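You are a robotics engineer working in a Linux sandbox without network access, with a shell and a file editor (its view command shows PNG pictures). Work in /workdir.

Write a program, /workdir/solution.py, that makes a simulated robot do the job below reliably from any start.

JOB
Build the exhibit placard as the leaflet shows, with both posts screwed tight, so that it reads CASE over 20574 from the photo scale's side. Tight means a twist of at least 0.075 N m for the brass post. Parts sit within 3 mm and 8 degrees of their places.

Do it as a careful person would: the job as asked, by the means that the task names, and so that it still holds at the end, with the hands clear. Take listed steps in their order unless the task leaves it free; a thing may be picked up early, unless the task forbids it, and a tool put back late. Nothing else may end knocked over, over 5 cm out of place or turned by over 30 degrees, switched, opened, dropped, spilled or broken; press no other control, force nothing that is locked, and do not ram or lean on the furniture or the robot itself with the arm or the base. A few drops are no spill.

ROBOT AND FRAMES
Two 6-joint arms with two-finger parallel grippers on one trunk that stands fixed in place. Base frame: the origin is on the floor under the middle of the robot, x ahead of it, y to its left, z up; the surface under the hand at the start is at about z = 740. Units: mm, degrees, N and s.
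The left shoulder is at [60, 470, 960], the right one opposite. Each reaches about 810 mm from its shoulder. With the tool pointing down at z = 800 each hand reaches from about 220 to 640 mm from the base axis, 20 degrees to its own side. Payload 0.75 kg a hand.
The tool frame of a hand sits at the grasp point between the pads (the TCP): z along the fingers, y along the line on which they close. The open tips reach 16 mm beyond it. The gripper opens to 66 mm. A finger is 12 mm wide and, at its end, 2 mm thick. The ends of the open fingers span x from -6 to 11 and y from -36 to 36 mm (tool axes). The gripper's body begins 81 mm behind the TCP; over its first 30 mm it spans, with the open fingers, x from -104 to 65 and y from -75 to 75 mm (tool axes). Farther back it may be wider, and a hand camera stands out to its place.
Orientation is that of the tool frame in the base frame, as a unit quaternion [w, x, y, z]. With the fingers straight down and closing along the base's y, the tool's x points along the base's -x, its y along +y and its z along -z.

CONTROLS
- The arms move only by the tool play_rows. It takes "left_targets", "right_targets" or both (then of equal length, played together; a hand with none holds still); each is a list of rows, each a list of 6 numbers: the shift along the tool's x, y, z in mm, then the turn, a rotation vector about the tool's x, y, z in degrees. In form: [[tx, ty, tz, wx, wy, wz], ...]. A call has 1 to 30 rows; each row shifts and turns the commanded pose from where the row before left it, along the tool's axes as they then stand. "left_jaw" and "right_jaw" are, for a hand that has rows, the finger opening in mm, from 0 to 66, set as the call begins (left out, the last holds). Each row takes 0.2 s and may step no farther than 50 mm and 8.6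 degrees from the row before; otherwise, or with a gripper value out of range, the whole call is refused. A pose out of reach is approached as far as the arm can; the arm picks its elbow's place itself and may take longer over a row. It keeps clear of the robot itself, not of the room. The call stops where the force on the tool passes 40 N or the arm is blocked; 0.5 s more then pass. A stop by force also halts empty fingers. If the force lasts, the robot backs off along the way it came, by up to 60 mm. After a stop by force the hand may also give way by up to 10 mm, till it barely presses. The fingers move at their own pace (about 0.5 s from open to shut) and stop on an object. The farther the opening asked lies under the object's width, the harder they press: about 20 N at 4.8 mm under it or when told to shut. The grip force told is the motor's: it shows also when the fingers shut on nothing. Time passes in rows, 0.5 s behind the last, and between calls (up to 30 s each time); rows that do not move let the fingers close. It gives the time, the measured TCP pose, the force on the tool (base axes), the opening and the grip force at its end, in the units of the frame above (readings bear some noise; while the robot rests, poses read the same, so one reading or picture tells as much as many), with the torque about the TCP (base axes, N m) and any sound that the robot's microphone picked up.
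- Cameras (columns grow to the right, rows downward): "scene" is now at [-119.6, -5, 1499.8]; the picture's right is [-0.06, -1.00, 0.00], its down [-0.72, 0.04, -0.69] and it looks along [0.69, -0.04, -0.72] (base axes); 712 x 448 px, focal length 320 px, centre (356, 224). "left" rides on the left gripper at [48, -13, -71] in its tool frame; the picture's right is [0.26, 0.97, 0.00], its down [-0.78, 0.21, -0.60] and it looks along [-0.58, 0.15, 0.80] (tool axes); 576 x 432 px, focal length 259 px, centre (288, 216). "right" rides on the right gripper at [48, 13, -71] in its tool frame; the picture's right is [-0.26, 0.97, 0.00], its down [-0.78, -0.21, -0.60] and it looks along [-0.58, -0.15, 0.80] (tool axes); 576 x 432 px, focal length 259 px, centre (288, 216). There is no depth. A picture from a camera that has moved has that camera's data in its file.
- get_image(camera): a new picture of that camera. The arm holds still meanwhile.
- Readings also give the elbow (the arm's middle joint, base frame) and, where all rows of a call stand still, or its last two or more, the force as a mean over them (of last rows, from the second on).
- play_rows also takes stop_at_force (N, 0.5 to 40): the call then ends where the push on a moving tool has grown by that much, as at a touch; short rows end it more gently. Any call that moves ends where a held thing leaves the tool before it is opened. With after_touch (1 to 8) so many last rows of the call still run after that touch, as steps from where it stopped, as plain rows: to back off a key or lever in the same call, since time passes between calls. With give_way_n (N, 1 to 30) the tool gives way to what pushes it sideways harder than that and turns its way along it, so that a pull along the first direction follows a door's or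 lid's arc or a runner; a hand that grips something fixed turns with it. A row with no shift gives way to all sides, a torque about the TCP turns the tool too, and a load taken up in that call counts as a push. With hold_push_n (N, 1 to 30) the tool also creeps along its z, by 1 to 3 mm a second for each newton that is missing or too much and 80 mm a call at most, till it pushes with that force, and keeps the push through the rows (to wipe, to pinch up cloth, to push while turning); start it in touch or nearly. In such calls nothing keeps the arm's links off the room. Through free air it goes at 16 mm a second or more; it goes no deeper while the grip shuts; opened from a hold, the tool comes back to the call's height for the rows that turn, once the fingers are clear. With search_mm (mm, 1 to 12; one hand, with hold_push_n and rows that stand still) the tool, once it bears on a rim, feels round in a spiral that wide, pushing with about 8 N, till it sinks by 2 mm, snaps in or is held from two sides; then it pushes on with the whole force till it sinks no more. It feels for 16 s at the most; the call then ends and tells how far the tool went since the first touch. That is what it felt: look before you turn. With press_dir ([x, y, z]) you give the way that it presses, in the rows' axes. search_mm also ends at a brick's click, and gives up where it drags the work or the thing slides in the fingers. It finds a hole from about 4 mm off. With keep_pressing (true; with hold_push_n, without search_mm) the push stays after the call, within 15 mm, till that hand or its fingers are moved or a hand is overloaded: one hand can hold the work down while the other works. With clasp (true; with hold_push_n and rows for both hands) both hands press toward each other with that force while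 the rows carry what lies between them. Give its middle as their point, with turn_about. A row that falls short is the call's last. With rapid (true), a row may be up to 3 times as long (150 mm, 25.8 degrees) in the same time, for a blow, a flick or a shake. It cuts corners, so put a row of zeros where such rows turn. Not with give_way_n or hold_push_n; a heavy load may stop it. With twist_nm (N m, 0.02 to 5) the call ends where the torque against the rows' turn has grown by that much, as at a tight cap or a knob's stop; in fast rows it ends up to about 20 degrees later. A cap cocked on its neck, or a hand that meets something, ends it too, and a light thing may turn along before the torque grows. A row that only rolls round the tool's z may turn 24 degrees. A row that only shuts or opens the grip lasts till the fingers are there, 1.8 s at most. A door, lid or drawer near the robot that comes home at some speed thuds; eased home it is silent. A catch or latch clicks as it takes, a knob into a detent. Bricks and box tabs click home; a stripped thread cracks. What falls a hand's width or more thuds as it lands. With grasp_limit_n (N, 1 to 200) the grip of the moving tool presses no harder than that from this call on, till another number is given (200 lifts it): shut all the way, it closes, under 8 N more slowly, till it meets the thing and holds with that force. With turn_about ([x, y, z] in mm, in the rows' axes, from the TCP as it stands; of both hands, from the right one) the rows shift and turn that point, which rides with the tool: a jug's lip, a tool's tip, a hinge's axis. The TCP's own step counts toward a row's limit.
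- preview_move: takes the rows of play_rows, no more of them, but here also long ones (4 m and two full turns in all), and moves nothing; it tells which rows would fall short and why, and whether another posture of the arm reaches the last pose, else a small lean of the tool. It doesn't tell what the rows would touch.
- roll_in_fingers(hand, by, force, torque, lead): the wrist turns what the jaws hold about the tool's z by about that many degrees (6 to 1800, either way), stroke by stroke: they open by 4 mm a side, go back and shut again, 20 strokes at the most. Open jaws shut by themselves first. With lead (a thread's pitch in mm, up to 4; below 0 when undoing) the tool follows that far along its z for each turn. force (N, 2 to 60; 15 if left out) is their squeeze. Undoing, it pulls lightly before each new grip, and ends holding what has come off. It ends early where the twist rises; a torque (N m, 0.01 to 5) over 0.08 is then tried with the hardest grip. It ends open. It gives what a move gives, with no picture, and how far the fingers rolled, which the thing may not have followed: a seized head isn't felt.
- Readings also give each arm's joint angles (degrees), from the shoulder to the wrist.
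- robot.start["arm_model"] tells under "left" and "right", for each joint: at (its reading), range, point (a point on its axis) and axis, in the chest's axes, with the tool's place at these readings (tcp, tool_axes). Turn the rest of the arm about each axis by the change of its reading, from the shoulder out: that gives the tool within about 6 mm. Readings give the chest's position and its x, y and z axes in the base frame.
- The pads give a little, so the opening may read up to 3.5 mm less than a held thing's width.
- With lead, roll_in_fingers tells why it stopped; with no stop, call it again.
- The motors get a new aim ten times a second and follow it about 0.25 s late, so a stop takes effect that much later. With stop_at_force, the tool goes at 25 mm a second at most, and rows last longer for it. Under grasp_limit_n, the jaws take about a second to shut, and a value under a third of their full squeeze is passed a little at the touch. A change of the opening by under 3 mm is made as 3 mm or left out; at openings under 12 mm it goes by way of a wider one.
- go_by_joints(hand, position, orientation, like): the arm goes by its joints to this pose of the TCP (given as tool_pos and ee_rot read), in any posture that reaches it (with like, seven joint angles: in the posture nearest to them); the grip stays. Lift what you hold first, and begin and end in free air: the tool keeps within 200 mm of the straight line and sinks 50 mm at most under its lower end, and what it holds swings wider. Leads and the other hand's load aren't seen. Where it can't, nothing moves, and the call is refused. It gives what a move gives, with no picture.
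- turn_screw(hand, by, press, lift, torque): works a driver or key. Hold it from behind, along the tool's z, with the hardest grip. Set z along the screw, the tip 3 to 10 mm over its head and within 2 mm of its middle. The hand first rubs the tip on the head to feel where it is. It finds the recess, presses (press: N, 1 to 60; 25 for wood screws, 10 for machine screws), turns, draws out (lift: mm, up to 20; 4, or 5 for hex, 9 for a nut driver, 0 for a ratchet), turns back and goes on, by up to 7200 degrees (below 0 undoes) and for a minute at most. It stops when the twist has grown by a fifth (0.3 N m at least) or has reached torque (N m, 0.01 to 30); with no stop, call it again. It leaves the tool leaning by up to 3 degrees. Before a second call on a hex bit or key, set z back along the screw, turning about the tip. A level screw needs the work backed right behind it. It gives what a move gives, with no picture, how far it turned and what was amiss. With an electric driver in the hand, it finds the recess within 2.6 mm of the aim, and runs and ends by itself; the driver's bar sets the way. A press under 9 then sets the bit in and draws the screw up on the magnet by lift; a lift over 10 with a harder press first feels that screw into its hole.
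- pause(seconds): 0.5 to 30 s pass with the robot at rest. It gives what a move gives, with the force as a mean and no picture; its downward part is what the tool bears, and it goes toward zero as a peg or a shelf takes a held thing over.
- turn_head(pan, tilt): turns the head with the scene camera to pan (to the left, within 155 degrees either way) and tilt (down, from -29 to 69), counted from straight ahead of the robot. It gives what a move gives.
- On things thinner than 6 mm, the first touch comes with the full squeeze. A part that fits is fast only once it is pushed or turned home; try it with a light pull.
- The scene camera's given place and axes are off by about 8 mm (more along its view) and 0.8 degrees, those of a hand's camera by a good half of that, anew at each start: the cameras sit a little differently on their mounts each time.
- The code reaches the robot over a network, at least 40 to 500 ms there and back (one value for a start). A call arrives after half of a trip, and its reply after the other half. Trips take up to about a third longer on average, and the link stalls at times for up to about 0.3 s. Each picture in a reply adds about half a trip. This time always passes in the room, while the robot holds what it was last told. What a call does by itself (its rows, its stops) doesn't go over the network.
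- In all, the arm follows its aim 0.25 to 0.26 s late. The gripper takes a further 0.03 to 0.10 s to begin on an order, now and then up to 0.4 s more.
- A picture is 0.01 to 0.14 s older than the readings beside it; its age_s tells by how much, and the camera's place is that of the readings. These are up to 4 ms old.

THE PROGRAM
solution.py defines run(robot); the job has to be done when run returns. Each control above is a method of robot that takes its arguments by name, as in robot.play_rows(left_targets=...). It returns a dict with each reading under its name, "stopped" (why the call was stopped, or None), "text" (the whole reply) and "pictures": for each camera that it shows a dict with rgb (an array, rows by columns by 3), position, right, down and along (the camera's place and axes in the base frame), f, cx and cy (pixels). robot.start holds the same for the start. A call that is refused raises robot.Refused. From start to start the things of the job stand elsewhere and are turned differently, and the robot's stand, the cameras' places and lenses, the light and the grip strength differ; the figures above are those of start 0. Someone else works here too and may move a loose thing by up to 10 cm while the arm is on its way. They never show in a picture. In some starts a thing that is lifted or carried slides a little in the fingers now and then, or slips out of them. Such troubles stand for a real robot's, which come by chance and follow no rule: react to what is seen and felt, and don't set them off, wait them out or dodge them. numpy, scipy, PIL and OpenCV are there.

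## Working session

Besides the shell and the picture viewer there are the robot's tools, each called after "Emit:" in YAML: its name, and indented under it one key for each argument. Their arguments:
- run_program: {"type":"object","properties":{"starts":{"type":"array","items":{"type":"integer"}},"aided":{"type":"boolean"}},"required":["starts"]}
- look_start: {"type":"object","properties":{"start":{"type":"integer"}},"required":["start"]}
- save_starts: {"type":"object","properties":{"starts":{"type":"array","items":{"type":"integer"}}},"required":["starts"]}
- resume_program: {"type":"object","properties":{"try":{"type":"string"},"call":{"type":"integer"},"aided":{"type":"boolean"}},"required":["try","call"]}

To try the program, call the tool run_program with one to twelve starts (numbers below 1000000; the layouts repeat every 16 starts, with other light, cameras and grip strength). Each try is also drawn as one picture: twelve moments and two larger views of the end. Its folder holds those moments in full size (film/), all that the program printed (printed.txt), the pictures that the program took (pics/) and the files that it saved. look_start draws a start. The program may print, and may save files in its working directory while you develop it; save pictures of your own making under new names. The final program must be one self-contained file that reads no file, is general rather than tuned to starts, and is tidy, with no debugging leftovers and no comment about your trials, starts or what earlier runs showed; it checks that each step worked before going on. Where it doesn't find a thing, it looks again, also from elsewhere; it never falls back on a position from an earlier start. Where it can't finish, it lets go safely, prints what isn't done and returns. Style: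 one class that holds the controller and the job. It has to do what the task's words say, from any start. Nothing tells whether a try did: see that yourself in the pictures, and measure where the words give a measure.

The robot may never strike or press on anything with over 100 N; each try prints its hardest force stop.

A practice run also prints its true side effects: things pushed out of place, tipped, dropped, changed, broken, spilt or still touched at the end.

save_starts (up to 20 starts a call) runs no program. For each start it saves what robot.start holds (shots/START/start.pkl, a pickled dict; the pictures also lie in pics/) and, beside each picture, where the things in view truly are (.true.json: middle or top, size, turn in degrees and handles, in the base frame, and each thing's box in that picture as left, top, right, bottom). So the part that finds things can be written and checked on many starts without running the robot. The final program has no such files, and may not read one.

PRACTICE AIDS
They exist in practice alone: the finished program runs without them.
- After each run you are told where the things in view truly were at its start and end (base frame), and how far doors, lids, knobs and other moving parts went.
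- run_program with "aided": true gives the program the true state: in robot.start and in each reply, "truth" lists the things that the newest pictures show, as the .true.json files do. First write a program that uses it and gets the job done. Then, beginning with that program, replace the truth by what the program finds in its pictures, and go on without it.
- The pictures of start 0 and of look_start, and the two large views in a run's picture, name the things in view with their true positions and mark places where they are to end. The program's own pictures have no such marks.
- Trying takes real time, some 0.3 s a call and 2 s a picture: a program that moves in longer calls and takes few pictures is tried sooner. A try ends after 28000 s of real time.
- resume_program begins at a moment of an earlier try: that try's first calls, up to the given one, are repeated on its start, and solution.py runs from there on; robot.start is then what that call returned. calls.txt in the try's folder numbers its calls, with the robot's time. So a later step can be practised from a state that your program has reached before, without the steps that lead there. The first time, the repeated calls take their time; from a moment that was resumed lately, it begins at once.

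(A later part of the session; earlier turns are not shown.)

Emit:
run_program:
  starts: [240,241,242,243,244,245,246,247,248,249,250,251]

```text
start 240: the program ran to its end; ended at 1723 s after 968 calls; force stops 0; side effects: none; picture: runs/047_start240/film.png
truly, at the start (base frame, mm): placard base middle [445.0, -22.0, 754.0], turned -96.0 degrees; number tile middle [310.0, 300.0, 765.0], turned 176.0 degrees; number tile middle [594.0, 287.0, 765.0], turned -42.0 degrees; number tile middle [314.0, 466.0, 765.0], turned 105.0 degrees; number tile middle [318.0, 374.0, 765.0], turned -73.0 degrees; number tile middle [330.0, 169.0, 765.0], turned -6.0 degrees; letter tile middle [443.0, 495.0, 765.0], turned 0.0 degrees; letter tile middle [634.0, 401.0, 765.0], turned 60.0 degrees; letter tile middle [659.0, 241.0, 765.0], turned 106.0 degrees; letter tile middle [632.0, 195.0, 765.0], turned -178.0 degrees; letter rail middle [303.0, -11.0, 749.0], turned -103.0 degrees; title bar middle [580.0, -52.0, 758.0], turned -94.0 degrees; photo scale middle [366.0, -392.0, 748.0], turned 109.0 degrees; brass post middle [495.0, -272.0, 812.0], turned -105.0 degrees; brass post middle [479.0, -330.0, 812.0], turned -105.0 degrees; tile block middle [450.0, 315.0, 748.0], turned -90.0 degrees
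truly, at the end (base frame, mm): placard base middle [444.0, -23.0, 754.0], turned -97.0 degrees; number tile middle [475.0, 70.0, 777.0], turned -97.0 degrees; number tile middle [470.0, 22.0, 777.0], turned -97.0 degrees; number tile middle [464.0, -26.0, 777.0], turned -97.0 degrees; number tile middle [457.0, -73.0, 777.0], turned -97.0 degrees; number tile middle [452.0, -120.0, 777.0], turned -97.0 degrees; letter tile middle [473.0, 47.0, 837.0], turned -96.0 degrees; letter tile middle [466.0, -1.0, 837.0], turned -97.0 degrees; letter tile middle [461.0, -48.0, 837.0], turned -97.0 degrees; letter tile middle [455.0, -96.0, 837.0], turned -97.0 degrees; letter rail middle [463.0, -25.0, 815.0], turned -97.0 degrees; title bar middle [463.0, -24.0, 884.0], turned -97.0 degrees; photo scale middle [415.0, -19.0, 772.0], turned 83.0 degrees; brass post middle [481.0, 112.0, 822.0], turned -163.0 degrees; brass post middle [446.0, -162.0, 822.0], turned -142.0 degrees; powder jar middle [365.0, -555.0, 763.0], turned -90.0 degrees
The placard is built.

start 241: the program ran to its end; ended at 1873 s after 945 calls; force stops 0; side effects: none; picture: runs/047_start241/film.png
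truly, at the start (base frame, mm): placard base middle [474.0, 52.0, 754.0], turned -87.0 degrees; number tile middle [308.0, 534.0, 765.0], turned -62.0 degrees; number tile middle [304.0, 402.0, 765.0], turned -69.0 degrees; number tile middle [604.0, 355.0, 765.0], turned 58.0 degrees; number tile middle [307.0, 465.0, 765.0], turned -175.0 degrees; number tile middle [632.0, 12.0, 765.0], turned -100.0 degrees; letter tile middle [613.0, 213.0, 765.0], turned 16.0 degrees; letter tile middle [310.0, 305.0, 765.0], turned 106.0 degrees; letter tile middle [617.0, 273.0, 765.0], turned 8.0 degrees; letter tile middle [290.0, 261.0, 765.0], turned -5.0 degrees; letter rail middle [322.0, 23.0, 749.0], turned -95.0 degrees; title bar middle [565.0, 70.0, 758.0], turned -90.0 degrees; photo scale middle [424.0, -232.0, 748.0], turned -81.0 degrees; brass post middle [634.0, -183.0, 812.0], turned -92.0 degrees; brass post middle [632.0, -243.0, 812.0], turned -92.0 degrees; tile block middle [450.0, 365.0, 748.0], turned -90.0 degrees
truly, at the end (base frame, mm): placard base middle [479.0, 52.0, 754.0], turned -86.0 degrees; number tile middle [491.0, 149.0, 777.0], turned -86.0 degrees; number tile middle [495.0, 101.0, 777.0], turned -86.0 degrees; number tile middle [499.0, 54.0, 777.0], turned -86.0 degrees; number tile middle [503.0, 5.0, 777.0], turned -85.0 degrees; number tile middle [506.0, -43.0, 777.0], turned -86.0 degrees; letter tile middle [494.0, 126.0, 837.0], turned -85.0 degrees; letter tile middle [498.0, 77.0, 837.0], turned -85.0 degrees; letter tile middle [501.0, 29.0, 837.0], turned -85.0 degrees; letter tile middle [505.0, -19.0, 837.0], turned -85.0 degrees; letter rail middle [499.0, 53.0, 815.0], turned -85.0 degrees; title bar middle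 [499.0, 53.0, 884.0], turned -86.0 degrees; photo scale middle [449.0, 50.0, 772.0], turned -85.0 degrees; brass post middle [488.0, 191.0, 822.0], turned -32.0 degrees; brass post middle [509.0, -84.0, 822.0], turned -101.0 degrees; powder jar middle [365.0, -505.0, 763.0], turned -90.0 degrees
Setback: the title has slipped out.
Setback: the scale is not where it was.
The placard is built.

start 242: the program ran to its end; ended at 1708 s after 820 calls; force stops 0; side effects: none; picture: runs/047_start242/film.png
truly, at the start (base frame, mm): placard base middle [445.0, 65.0, 754.0], turned -91.0 degrees; number tile middle [594.0, 108.0, 765.0], turned -163.0 degrees; number tile middle [601.0, 478.0, 765.0], turned -16.0 degrees; number tile middle [276.0, 171.0, 765.0], turned 44.0 degrees; number tile middle [495.0, 511.0, 765.0], turned -161.0 degrees; number tile middle [606.0, 24.0, 765.0], turned -68.0 degrees; letter tile middle [638.0, 213.0, 765.0], turned -166.0 degrees; letter tile middle [289.0, 380.0, 765.0], turned 108.0 degrees; letter tile middle [293.0, 253.0, 765.0], turned 137.0 degrees; letter tile middle [573.0, 283.0, 765.0], turned 133.0 degrees; letter rail middle [350.0, 91.0, 749.0], turned -88.0 degrees; title bar middle [574.0, -262.0, 758.0], turned -96.0 degrees; photo scale middle [329.0, -257.0, 748.0], turned -59.0 degrees; brass post middle [484.0, -211.0, 812.0], turned -76.0 degrees; brass post middle [498.0, -269.0, 812.0], turned -76.0 degrees; tile block middle [450.0, 365.0, 748.0], turned -90.0 degrees
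truly, at the end (base frame, mm): placard base middle [444.0, 65.0, 754.0], turned -91.0 degrees; number tile middle [467.0, 161.0, 777.0], turned -91.0 degrees; number tile middle [466.0, 112.0, 777.0], turned -91.0 degrees; number tile middle [464.0, 65.0, 777.0], turned -91.0 degrees; number tile middle [464.0, 17.0, 777.0], turned -92.0 degrees; number tile middle [462.0, -32.0, 777.0], turned -91.0 degrees; letter tile middle [467.0, 137.0, 837.0], turned -91.0 degrees; letter tile middle [466.0, 88.0, 837.0], turned -91.0 degrees; letter tile middle [465.0, 41.0, 837.0], turned -91.0 degrees; letter tile middle [464.0, -7.0, 837.0], turned -91.0 degrees; letter rail middle [465.0, 65.0, 815.0], turned -91.0 degrees; title bar middle [464.0, 64.0, 884.0], turned 89.0 degrees; photo scale middle [415.0, 67.0, 772.0], turned -91.0 degrees; brass post middle [468.0, 203.0, 822.0], turned -121.0 degrees; brass post middle [461.0, -73.0, 822.0], turned -91.0 degrees; powder jar middle [365.0, -505.0, 763.0], turned -90.0 degrees
The placard is built.

start 243: the program ran to its end; ended at 1651 s after 868 calls; force stops 0; side effects: none; picture: runs/047_start243/film.png
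truly, at the start (base frame, mm): placard base middle [439.0, -28.0, 754.0], turned -89.0 degrees; number tile middle [305.0, 178.0, 765.0], turned -119.0 degrees; number tile middle [397.0, 407.0, 765.0], turned -119.0 degrees; number tile middle [636.0, -131.0, 765.0], turned -71.0 degrees; number tile middle [671.0, 202.0, 765.0], turned 141.0 degrees; number tile middle [633.0, 85.0, 765.0], turned 160.0 degrees; letter tile middle [534.0, -103.0, 765.0], turned 107.0 degrees; letter tile middle [318.0, 333.0, 765.0], turned -24.0 degrees; letter tile middle [589.0, 288.0, 765.0], turned 141.0 degrees; letter tile middle [579.0, 211.0, 765.0], turned 158.0 degrees; letter rail middle [310.0, -50.0, 749.0], turned -104.0 degrees; title bar middle [581.0, -40.0, 758.0], turned 89.0 degrees; photo scale middle [462.0, -386.0, 748.0], turned 109.0 degrees; brass post middle [602.0, -285.0, 812.0], turned -64.0 degrees; brass post middle [628.0, -339.0, 812.0], turned -64.0 degrees; tile block middle [450.0, 265.0, 748.0], turned -90.0 degrees
truly, at the end (base frame, mm): placard base middle [439.0, -28.0, 754.0], turned -89.0 degrees; number tile middle [458.0, 69.0, 777.0], turned -89.0 degrees; number tile middle [459.0, 21.0, 777.0], turned -90.0 degrees; number tile middle [459.0, -27.0, 777.0], turned -89.0 degrees; number tile middle [459.0, -75.0, 777.0], turned -89.0 degrees; number tile middle [459.0, -124.0, 777.0], turned -89.0 degrees; letter tile middle [459.0, 43.0, 837.0], turned -90.0 degrees; letter tile middle [459.0, -5.0, 837.0], turned -90.0 degrees; letter tile middle [460.0, -52.0, 837.0], turned -90.0 degrees; letter tile middle [460.0, -99.0, 837.0], turned -90.0 degrees; letter rail middle [459.0, -28.0, 815.0], turned -90.0 degrees;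 title bar middle [459.0, -27.0, 884.0], turned 90.0 degrees; photo scale middle [410.0, -27.0, 772.0], turned 91.0 degrees; brass post middle [458.0, 111.0, 822.0], turned -104.0 degrees; brass post middle [460.0, -165.0, 822.0], turned -68.0 degrees; powder jar middle [365.0, -605.0, 763.0], turned -90.0 degrees
The placard is built.

start 244: the program ran to its end; ended at 1965 s after 1061 calls; force stops 0; side effects: none; picture: runs/047_start244/film.png
truly, at the start (base frame, mm): placard base middle [527.0, 56.0, 754.0], turned -92.0 degrees; number tile middle [566.0, 374.0, 765.0], turned -155.0 degrees; number tile middle [387.0, 80.0, 765.0], turned 60.0 degrees; number tile middle [419.0, 145.0, 765.0], turned -34.0 degrees; number tile middle [429.0, 195.0, 765.0], turned -47.0 degrees; number tile middle [560.0, 281.0, 765.0], turned -160.0 degrees; letter tile middle [320.0, 317.0, 765.0], turned -134.0 degrees; letter tile middle [499.0, 531.0, 765.0], turned 13.0 degrees; letter tile middle [306.0, 376.0, 765.0], turned -66.0 degrees; letter tile middle [705.0, 329.0, 765.0], turned -62.0 degrees; letter rail middle [337.0, 47.0, 749.0], turned -89.0 degrees; title bar middle [631.0, 130.0, 758.0], turned -90.0 degrees; photo scale middle [317.0, -236.0, 748.0], turned -73.0 degrees; brass post middle [468.0, -231.0, 812.0], turned -84.0 degrees; brass post middle [474.0, -290.0, 812.0], turned -84.0 degrees; tile block middle [450.0, 365.0, 748.0], turned -90.0 degrees
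truly, at the end (base frame, mm): placard base middle [528.0, 55.0, 754.0], turned -92.0 degrees; number tile middle [551.0, 150.0, 777.0], turned -92.0 degrees; number tile middle [550.0, 102.0, 777.0], turned -92.0 degrees; number tile middle [548.0, 54.0, 777.0], turned -92.0 degrees; number tile middle [547.0, 6.0, 777.0], turned -92.0 degrees; number tile middle [545.0, -41.0, 777.0], turned -92.0 degrees; letter tile middle [551.0, 127.0, 837.0], turned -92.0 degrees; letter tile middle [550.0, 78.0, 837.0], turned -92.0 degrees; letter tile middle [548.0, 30.0, 837.0], turned -91.0 degrees; letter tile middle [547.0, -16.0, 837.0], turned -92.0 degrees; letter rail middle [549.0, 55.0, 815.0], turned -92.0 degrees; title bar middle [547.0, 54.0, 884.0], turned -92.0 degrees; photo scale middle [499.0, 56.0, 772.0], turned -92.0 degrees; brass post middle [552.0, 193.0, 822.0], turned -138.0 degrees; brass post middle [544.0, -83.0, 822.0], turned -126.0 degrees; powder jar middle [365.0, -505.0, 763.0], turned -90.0 degrees
Setback: the base is not where it was.
Setback: the base is not where it was.
The placard is built.

start 245: the program ran to its end; ended at 1670 s after 856 calls; force stops 0; side effects: none; picture: runs/047_start245/film.png
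truly, at the start (base frame, mm): placard base middle [454.0, 48.0, 754.0], turned -90.0 degrees; number tile middle [339.0, 449.0, 765.0], turned 61.0 degrees; number tile middle [490.0, 530.0, 765.0], turned 154.0 degrees; number tile middle [284.0, 183.0, 765.0], turned 143.0 degrees; number tile middle [644.0, 331.0, 765.0], turned 100.0 degrees; number tile middle [589.0, 293.0, 765.0], turned -53.0 degrees; letter tile middle [735.0, 340.0, 765.0], turned 66.0 degrees; letter tile middle [330.0, 334.0, 765.0], turned 60.0 degrees; letter tile middle [409.0, 522.0, 765.0], turned 164.0 degrees; letter tile middle [374.0, 163.0, 765.0], turned -89.0 degrees; letter rail middle [340.0, 70.0, 749.0], turned -90.0 degrees; title bar middle [569.0, 62.0, 758.0], turned -100.0 degrees; photo scale middle [314.0, -245.0, 748.0], turned -96.0 degrees; brass post middle [587.0, -166.0, 812.0], turned -74.0 degrees; brass post middle [604.0, -224.0, 812.0], turned -74.0 degrees; tile block middle [450.0, 365.0, 748.0], turned -90.0 degrees
truly, at the end (base frame, mm): placard base middle [454.0, 48.0, 754.0], turned -90.0 degrees; number tile middle [474.0, 144.0, 777.0], turned -90.0 degrees; number tile middle [475.0, 95.0, 777.0], turned -90.0 degrees; number tile middle [473.0, 48.0, 777.0], turned -91.0 degrees; number tile middle [474.0, -1.0, 777.0], turned -90.0 degrees; number tile middle [474.0, -49.0, 777.0], turned -90.0 degrees; letter tile middle [475.0, 119.0, 837.0], turned -91.0 degrees; letter tile middle [475.0, 71.0, 837.0], turned -90.0 degrees; letter tile middle [475.0, 23.0, 837.0], turned -90.0 degrees; letter tile middle [474.0, -25.0, 837.0], turned -90.0 degrees; letter rail middle [474.0, 47.0, 815.0], turned -90.0 degrees; title bar middle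 [474.0, 47.0, 884.0], turned -90.0 degrees; photo scale middle [425.0, 47.0, 772.0], turned -90.0 degrees; brass post middle [475.0, 186.0, 822.0], turned -64.0 degrees; brass post middle [473.0, -90.0, 822.0], turned -75.0 degrees; powder jar middle [365.0, -505.0, 763.0], turned -90.0 degrees
The placard is built.

start 246: the program ran to its end; ended at 1821 s after 929 calls; force stops 0; side effects: none; picture: runs/047_start246/film.png
truly, at the start (base frame, mm): placard base middle [443.0, -56.0, 754.0], turned -84.0 degrees; number tile middle [316.0, 337.0, 765.0], turned 150.0 degrees; number tile middle [292.0, 286.0, 765.0], turned 103.0 degrees; number tile middle [371.0, 414.0, 765.0], turned -9.0 degrees; number tile middle [613.0, 377.0, 765.0], turned -18.0 degrees; number tile middle [433.0, 407.0, 765.0], turned 63.0 degrees; letter tile middle [339.0, 152.0, 765.0], turned 4.0 degrees; letter tile middle [288.0, 228.0, 765.0], turned -134.0 degrees; letter tile middle [303.0, 413.0, 765.0], turned 69.0 degrees; letter tile middle [691.0, 320.0, 765.0], turned 90.0 degrees; letter rail middle [299.0, -39.0, 749.0], turned -95.0 degrees; title bar middle [606.0, -189.0, 758.0], turned 103.0 degrees; photo scale middle [280.0, -351.0, 748.0], turned 98.0 degrees; brass post middle [405.0, -330.0, 812.0], turned -77.0 degrees; brass post middle [419.0, -389.0, 812.0], turned -77.0 degrees; tile block middle [450.0, 265.0, 748.0], turned -90.0 degrees
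truly, at the end (base frame, mm): placard base middle [442.0, -55.0, 754.0], turned -84.0 degrees; number tile middle [452.0, 43.0, 777.0], turned -83.0 degrees; number tile middle [457.0, -5.0, 777.0], turned -84.0 degrees; number tile middle [462.0, -53.0, 777.0], turned -83.0 degrees; number tile middle [468.0, -101.0, 777.0], turned -83.0 degrees; number tile middle [472.0, -149.0, 777.0], turned -84.0 degrees; letter tile middle [454.0, 20.0, 837.0], turned -83.0 degrees; letter tile middle [460.0, -29.0, 837.0], turned -83.0 degrees; letter tile middle [464.0, -75.0, 837.0], turned -84.0 degrees; letter tile middle [470.0, -123.0, 837.0], turned -84.0 degrees; letter rail middle [462.0, -52.0, 815.0], turned -84.0 degrees; title bar middle [462.0, -53.0, 884.0], turned 96.0 degrees; photo scale middle [413.0, -60.0, 772.0], turned 97.0 degrees; brass post middle [447.0, 84.0, 822.0], turned -174.0 degrees; brass post middle [478.0, -190.0, 822.0], turned -94.0 degrees; powder jar middle [365.0, -605.0, 763.0], turned -90.0 degrees
The placard is built.

start 247: the program ran to its end; ended at 1836 s after 836 calls; force stops 0; side effects: none; picture: runs/047_start247/film.png
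truly, at the start (base frame, mm): placard base middle [448.0, -9.0, 754.0], turned -94.0 degrees; number tile middle [298.0, 255.0, 765.0], turned -172.0 degrees; number tile middle [596.0, 233.0, 765.0], turned 149.0 degrees; number tile middle [629.0, 370.0, 765.0], turned -73.0 degrees; number tile middle [299.0, 351.0, 765.0], turned -132.0 degrees; number tile middle [618.0, 149.0, 765.0], turned 159.0 degrees; letter tile middle [498.0, 416.0, 765.0], turned 36.0 degrees; letter tile middle [572.0, 293.0, 765.0], turned -49.0 degrees; letter tile middle [297.0, 192.0, 765.0], turned 167.0 degrees; letter tile middle [628.0, 65.0, 765.0], turned 83.0 degrees; letter rail middle [292.0, -18.0, 749.0], turned -99.0 degrees; title bar middle [559.0, -10.0, 758.0], turned -91.0 degrees; photo scale middle [323.0, -325.0, 748.0], turned 120.0 degrees; brass post middle [445.0, -335.0, 812.0], turned -57.0 degrees; brass post middle [478.0, -385.0, 812.0], turned -57.0 degrees; tile block middle [450.0, 265.0, 748.0], turned -90.0 degrees
truly, at the end (base frame, mm): placard base middle [447.0, -9.0, 754.0], turned -94.0 degrees; number tile middle [475.0, 85.0, 777.0], turned -94.0 degrees; number tile middle [471.0, 38.0, 777.0], turned -94.0 degrees; number tile middle [467.0, -10.0, 777.0], turned -94.0 degrees; number tile middle [464.0, -59.0, 777.0], turned -94.0 degrees; number tile middle [460.0, -106.0, 777.0], turned -94.0 degrees; letter tile middle [473.0, 62.0, 837.0], turned -94.0 degrees; letter tile middle [469.0, 14.0, 837.0], turned -94.0 degrees; letter tile middle [466.0, -33.0, 837.0], turned -94.0 degrees; letter tile middle [462.0, -81.0, 837.0], turned -95.0 degrees; letter rail middle [467.0, -9.0, 815.0], turned -94.0 degrees; title bar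 middle [468.0, -9.0, 884.0], turned -94.0 degrees; photo scale middle [418.0, -7.0, 772.0], turned 85.0 degrees; brass post middle [477.0, 128.0, 822.0], turned -155.0 degrees; brass post middle [457.0, -148.0, 822.0], turned -81.0 degrees; powder jar middle [365.0, -605.0, 763.0], turned -90.0 degrees
The placard is built.

start 248: the program ran to its end; ended at 1626 s after 769 calls; force stops 0; side effects: none; picture: runs/047_start248/film.png
truly, at the start (base frame, mm): placard base middle [418.0, 63.0, 754.0], turned -81.0 degrees; number tile middle [318.0, 456.0, 765.0], turned 128.0 degrees; number tile middle [563.0, 141.0, 765.0], turned -23.0 degrees; number tile middle [591.0, 332.0, 765.0], turned -155.0 degrees; number tile middle [291.0, 268.0, 765.0], turned -101.0 degrees; number tile middle [320.0, 330.0, 765.0], turned -92.0 degrees; letter tile middle [671.0, 406.0, 765.0], turned 177.0 degrees; letter tile middle [580.0, 387.0, 765.0], turned -139.0 degrees; letter tile middle [496.0, 501.0, 765.0], turned 24.0 degrees; letter tile middle [613.0, 216.0, 765.0], turned -177.0 degrees; letter rail middle [290.0, -44.0, 749.0], turned -92.0 degrees; title bar middle [613.0, -68.0, 758.0], turned -88.0 degrees; photo scale middle [401.0, -313.0, 748.0], turned -84.0 degrees; brass post middle [503.0, -220.0, 812.0], turned -100.0 degrees; brass post middle [492.0, -279.0, 812.0], turned -100.0 degrees; post block middle [499.0, -251.0, 758.0], turned -100.0 degrees
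truly, at the end (base frame, mm): placard base middle [418.0, 63.0, 754.0], turned -81.0 degrees; number tile middle [424.0, 160.0, 777.0], turned -81.0 degrees; number tile middle [430.0, 113.0, 777.0], turned -81.0 degrees; number tile middle [438.0, 66.0, 777.0], turned -81.0 degrees; number tile middle [446.0, 18.0, 777.0], turned -81.0 degrees; number tile middle [453.0, -29.0, 777.0], turned -81.0 degrees; letter tile middle [428.0, 136.0, 837.0], turned -82.0 degrees; letter tile middle [435.0, 89.0, 837.0], turned -81.0 degrees; letter tile middle [443.0, 41.0, 837.0], turned -81.0 degrees; letter tile middle [450.0, -6.0, 837.0], turned -81.0 degrees; letter rail middle [438.0, 65.0, 815.0], turned -81.0 degrees; title bar middle [438.0, 66.0, 884.0], turned -81.0 degrees; photo scale middle [390.0, 58.0, 772.0], turned -81.0 degrees; brass post middle [417.0, 202.0, 822.0], turned -177.0 degrees; brass post middle [459.0, -70.0, 822.0], turned -105.0 degrees; powder jar middle [365.0, -505.0, 763.0], turned -90.0 degrees
The placard is built.

start 249: the program ran to its end; ended at 1692 s after 899 calls; force stops 0; side effects: none; picture: runs/047_start249/film.png
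truly, at the start (base frame, mm): placard base middle [459.0, -39.0, 754.0], turned -89.0 degrees; number tile middle [588.0, 369.0, 765.0], turned -116.0 degrees; number tile middle [388.0, 207.0, 772.0], turned -90.0 degrees; number tile middle [638.0, 301.0, 765.0], turned -43.0 degrees; number tile middle [331.0, 163.0, 765.0], turned -158.0 degrees; number tile middle [567.0, 179.0, 765.0], turned -15.0 degrees; letter tile middle [443.0, 440.0, 765.0], turned -96.0 degrees; letter tile middle [318.0, 334.0, 765.0], turned -158.0 degrees; letter tile middle [300.0, 94.0, 765.0], turned 156.0 degrees; letter tile middle [315.0, 245.0, 765.0], turned 159.0 degrees; letter rail middle [306.0, -120.0, 749.0], turned -79.0 degrees; title bar middle [615.0, -53.0, 758.0], turned 88.0 degrees; photo scale middle [398.0, -326.0, 748.0], turned -83.0 degrees; brass post middle [569.0, -314.0, 812.0], turned -57.0 degrees; brass post middle [601.0, -364.0, 812.0], turned -57.0 degrees; tile block middle [450.0, 265.0, 748.0], turned -90.0 degrees
truly, at the end (base frame, mm): placard base middle [459.0, -39.0, 754.0], turned -88.0 degrees; number tile middle [477.0, 58.0, 777.0], turned -88.0 degrees; number tile middle [477.0, 10.0, 777.0], turned -89.0 degrees; number tile middle [478.0, -38.0, 777.0], turned -88.0 degrees; number tile middle [480.0, -86.0, 777.0], turned -89.0 degrees; number tile middle [481.0, -134.0, 777.0], turned -89.0 degrees; letter tile middle [477.0, 34.0, 837.0], turned -88.0 degrees; letter tile middle [478.0, -14.0, 837.0], turned -89.0 degrees; letter tile middle [480.0, -62.0, 837.0], turned -88.0 degrees; letter tile middle [482.0, -109.0, 837.0], turned -88.0 degrees; letter rail middle [479.0, -38.0, 815.0], turned -88.0 degrees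; title bar middle [479.0, -37.0, 884.0], turned -88.0 degrees; photo scale middle [430.0, -40.0, 772.0], turned -89.0 degrees; brass post middle [475.0, 100.0, 822.0], turned -51.0 degrees; brass post middle [482.0, -176.0, 822.0], turned -74.0 degrees; powder jar middle [365.0, -605.0, 763.0], turned -90.0 degrees
The placard is built.

start 250: the program ran to its end; ended at 1876 s after 896 calls; force stops 0; side effects: none; picture: runs/047_start250/film.png
truly, at the start (base frame, mm): placard base middle [496.0, 85.0, 754.0], turned -89.0 degrees; number tile middle [354.0, 235.0, 765.0], turned -158.0 degrees; number tile middle [638.0, 422.0, 765.0], turned 15.0 degrees; number tile middle [306.0, 417.0, 765.0], turned -33.0 degrees; number tile middle [577.0, 322.0, 765.0], turned -38.0 degrees; number tile middle [578.0, 441.0, 765.0], turned 105.0 degrees; letter tile middle [294.0, 243.0, 765.0], turned 153.0 degrees; letter tile middle [633.0, 327.0, 765.0], turned -98.0 degrees; letter tile middle [629.0, 234.0, 765.0], turned -21.0 degrees; letter tile middle [608.0, 78.0, 765.0], turned 81.0 degrees; letter rail middle [374.0, -3.0, 749.0], turned -92.0 degrees; title bar middle [637.0, -137.0, 758.0], turned -86.0 degrees; photo scale middle [400.0, -271.0, 748.0], turned -135.0 degrees; brass post middle [530.0, -145.0, 812.0], turned -86.0 degrees; brass post middle [535.0, -204.0, 812.0], turned -86.0 degrees; tile block middle [450.0, 365.0, 748.0], turned -90.0 degrees
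truly, at the end (base frame, mm): placard base middle [494.0, 84.0, 754.0], turned -89.0 degrees; number tile middle [513.0, 181.0, 777.0], turned -90.0 degrees; number tile middle [514.0, 133.0, 777.0], turned -89.0 degrees; number tile middle [515.0, 84.0, 777.0], turned -89.0 degrees; number tile middle [515.0, 36.0, 777.0], turned -89.0 degrees; number tile middle [516.0, -12.0, 777.0], turned -89.0 degrees; letter tile middle [514.0, 157.0, 837.0], turned -89.0 degrees; letter tile middle [514.0, 108.0, 837.0], turned -89.0 degrees; letter tile middle [514.0, 60.0, 837.0], turned -89.0 degrees; letter tile middle [516.0, 11.0, 837.0], turned -89.0 degrees; letter rail middle [514.0, 84.0, 815.0], turned -89.0 degrees; title bar middle [514.0, 85.0, 884.0], turned -89.0 degrees; photo scale middle [465.0, 83.0, 772.0], turned 91.0 degrees; brass post middle [512.0, 222.0, 822.0], turned -99.0 degrees; brass post middle [516.0, -54.0, 822.0], turned 149.0 degrees; powder jar middle [365.0, -505.0, 763.0], turned -90.0 degrees
The placard is built.

start 251: the program ran to its end; ended at 1571 s after 807 calls; force stops 0; side effects: none; picture: runs/047_start251/film.png
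truly, at the start (base frame, mm): placard base middle [436.0, 19.0, 754.0], turned -92.0 degrees; number tile middle [575.0, 259.0, 765.0], turned 129.0 degrees; number tile middle [690.0, 399.0, 765.0], turned -74.0 degrees; number tile middle [616.0, 69.0, 765.0], turned -38.0 degrees; number tile middle [471.0, 498.0, 765.0], turned -39.0 degrees; number tile middle [329.0, 222.0, 765.0], turned 38.0 degrees; letter tile middle [715.0, 279.0, 765.0], turned 124.0 degrees; letter tile middle [288.0, 171.0, 765.0], turned -134.0 degrees; letter tile middle [641.0, 142.0, 765.0], turned -120.0 degrees; letter tile middle [318.0, 287.0, 765.0], turned -73.0 degrees; letter rail middle [340.0, 20.0, 749.0], turned -90.0 degrees; title bar middle [556.0, 33.0, 758.0], turned 84.0 degrees; photo scale middle [417.0, -314.0, 748.0], turned 51.0 degrees; brass post middle [547.0, -232.0, 812.0], turned -78.0 degrees; brass post middle [559.0, -291.0, 812.0], turned -78.0 degrees; tile block middle [450.0, 315.0, 748.0], turned -90.0 degrees
truly, at the end (base frame, mm): placard base middle [436.0, 20.0, 754.0], turned -92.0 degrees; number tile middle [460.0, 114.0, 777.0], turned -92.0 degrees; number tile middle [457.0, 67.0, 777.0], turned -92.0 degrees; number tile middle [456.0, 18.0, 777.0], turned -92.0 degrees; number tile middle [455.0, -30.0, 777.0], turned -92.0 degrees; number tile middle [453.0, -78.0, 777.0], turned -92.0 degrees; letter tile middle [459.0, 90.0, 837.0], turned -92.0 degrees; letter tile middle [457.0, 41.0, 837.0], turned -92.0 degrees; letter tile middle [456.0, -5.0, 837.0], turned -93.0 degrees; letter tile middle [454.0, -54.0, 837.0], turned -91.0 degrees; letter rail middle [457.0, 18.0, 815.0], turned -92.0 degrees; title bar middle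 [456.0, 18.0, 884.0], turned 88.0 degrees; photo scale middle [407.0, 20.0, 772.0], turned 88.0 degrees; brass post middle [461.0, 157.0, 822.0], turned -147.0 degrees; brass post middle [451.0, -119.0, 822.0], turned -78.0 degrees; powder jar middle [365.0, -555.0, 763.0], turned -90.0 degrees
The placard is built.
```

```bash
cd /workdir && cat dev/ends.py && python3 dev/ends.py 047 && ls runs/047_start240 runs/047_start240/film && cat runs/047_start241/printed.txt && cmp solution.py dev/plain_047.py
```

```text
# python3 dev/ends.py NNN : the last two hand pictures of each run
import sys,glob,numpy as np,cv2
tiles=[]
for d in sorted(glob.glob('/workdir/runs/%s_start*'%sys.argv[1])):
    P=sorted(glob.glob(d+'/pics/*.png')+glob.glob(d+'/pics/*.jpg'),key=lambda f:int(f.split('/')[-1].split('_')[0]))
    ims=[cv2.resize(cv2.imread(f),(320,240),interpolation=cv2.INTER_AREA) for f in P[-2:]]
    im=np.hstack(ims); cv2.putText(im,d.split('start')[1],(4,20),0,.7,(0,255,0),2); tiles.append(im)
while len(tiles)%2: tiles.append(tiles[0]*0)
cv2.imwrite('/workdir/v/ends.png',np.vstack([np.hstack(tiles[i:i+2]) for i in range(0,len(tiles),2)]))
runs/047_start240:
calls.txt
film
film.png
pics
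printed.txt
solution.py

runs/047_start240/film:
00_0s.png
01_61s.png
02_104s.png
03_178s.png
04_260s.png
05_410s.png
06_573s.png
07_836s.png
08_980s.png
09_1214s.png
10_1418s.png
11_1723s.png
Setback: the title has slipped out.
Setback: the scale is not where it was.
The placard is built.
```

View /workdir/v/ends.png

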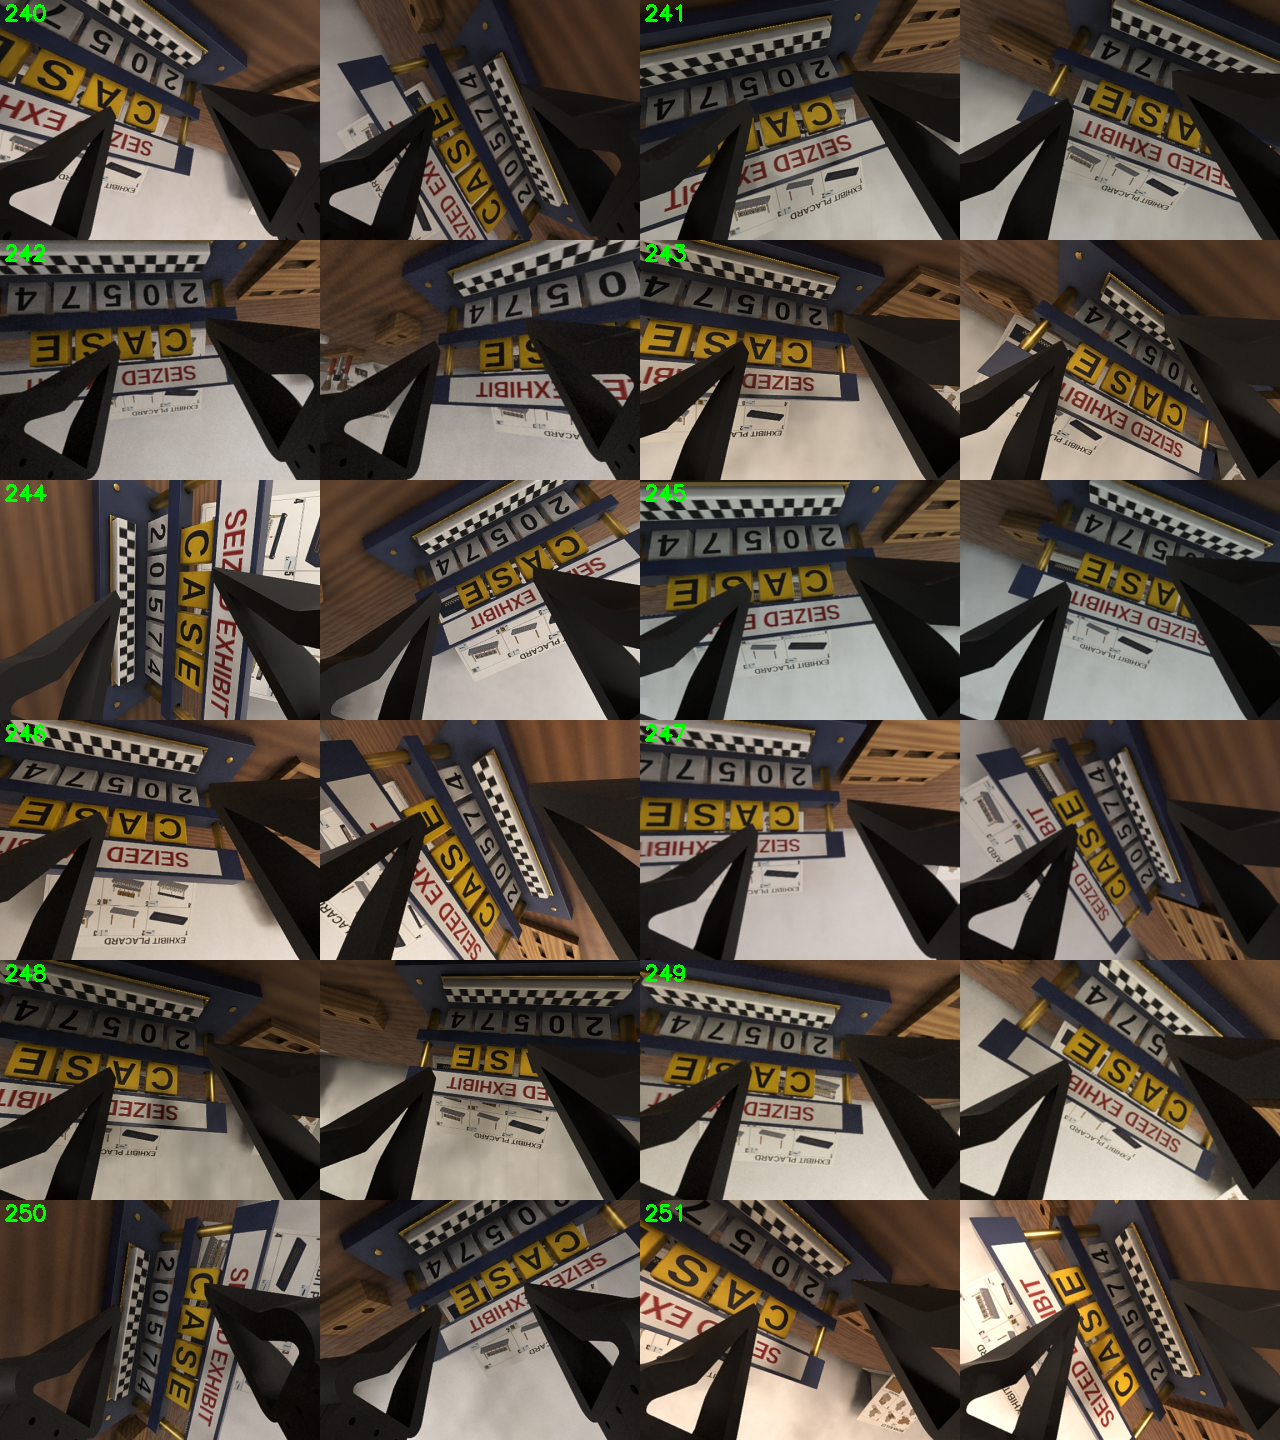

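View /workdir/runs/047_start241/film.png

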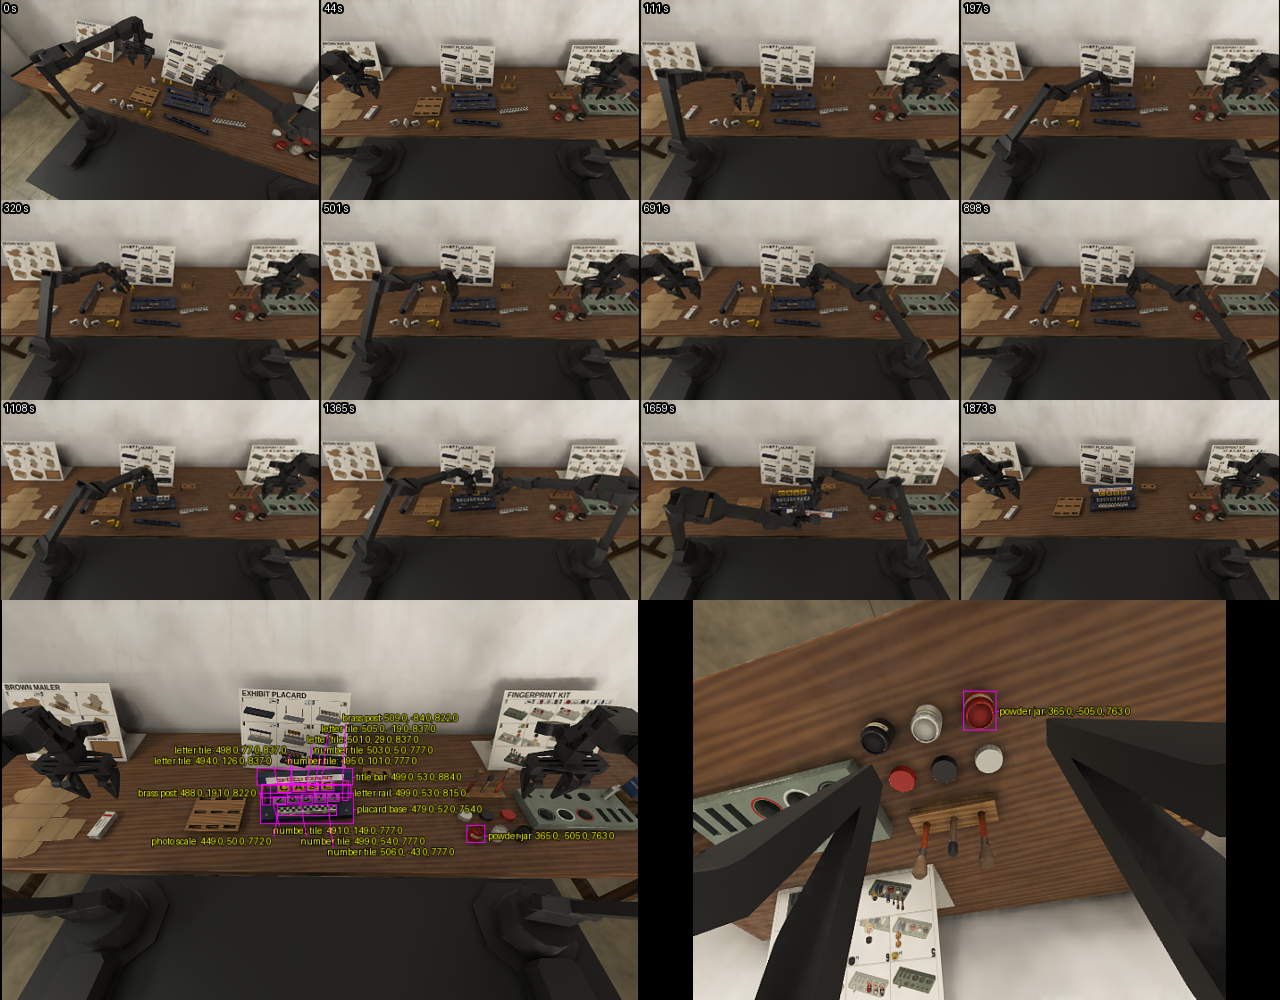

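```bash
cd /workdir && grep -il "thud\|crack" runs/047_start*/calls.txt; head -5 runs/047_start241/calls.txt | cut -c1-300; grep -i -c "stop" runs/047_start241/calls.txt; for d in runs/047_start*; do echo $d $(cat $d/printed.txt | tr '\n' ' '); done; cmp solution.py runs/047_start240/solution.py && echo same; grep -n -i "start [0-9]\|trial\|debug\|truth\|pickle\|open(\|TODO" solution.py; grep -n "print(" solution.py; wc -l solution.py
```

```text
1 0.9 s go_by_joints
2 4.0 s play_rows
3 5.0 s go_by_joints
4 10.1 s play_rows
5 15.4 s play_rows
0
runs/047_start240 The placard is built.
runs/047_start241 Setback: the title has slipped out. Setback: the scale is not where it was. The placard is built.
runs/047_start242 The placard is built.
runs/047_start243 The placard is built.
runs/047_start244 Setback: the base is not where it was. Setback: the base is not where it was. The placard is built.
runs/047_start245 The placard is built.
runs/047_start246 The placard is built.
runs/047_start247 The placard is built.
runs/047_start248 The placard is built.
runs/047_start249 The placard is built.
runs/047_start250 The placard is built.
runs/047_start251 The placard is built.
same
2204:                print("The %s hand isn't clear: %s." % (arm.hand, trouble))
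2219:                print("Setback: %s." % trouble)
2223:        print("Not done: %s." % "; ".join(amiss) if amiss else "The placard is built.")
2227 solution.py
```

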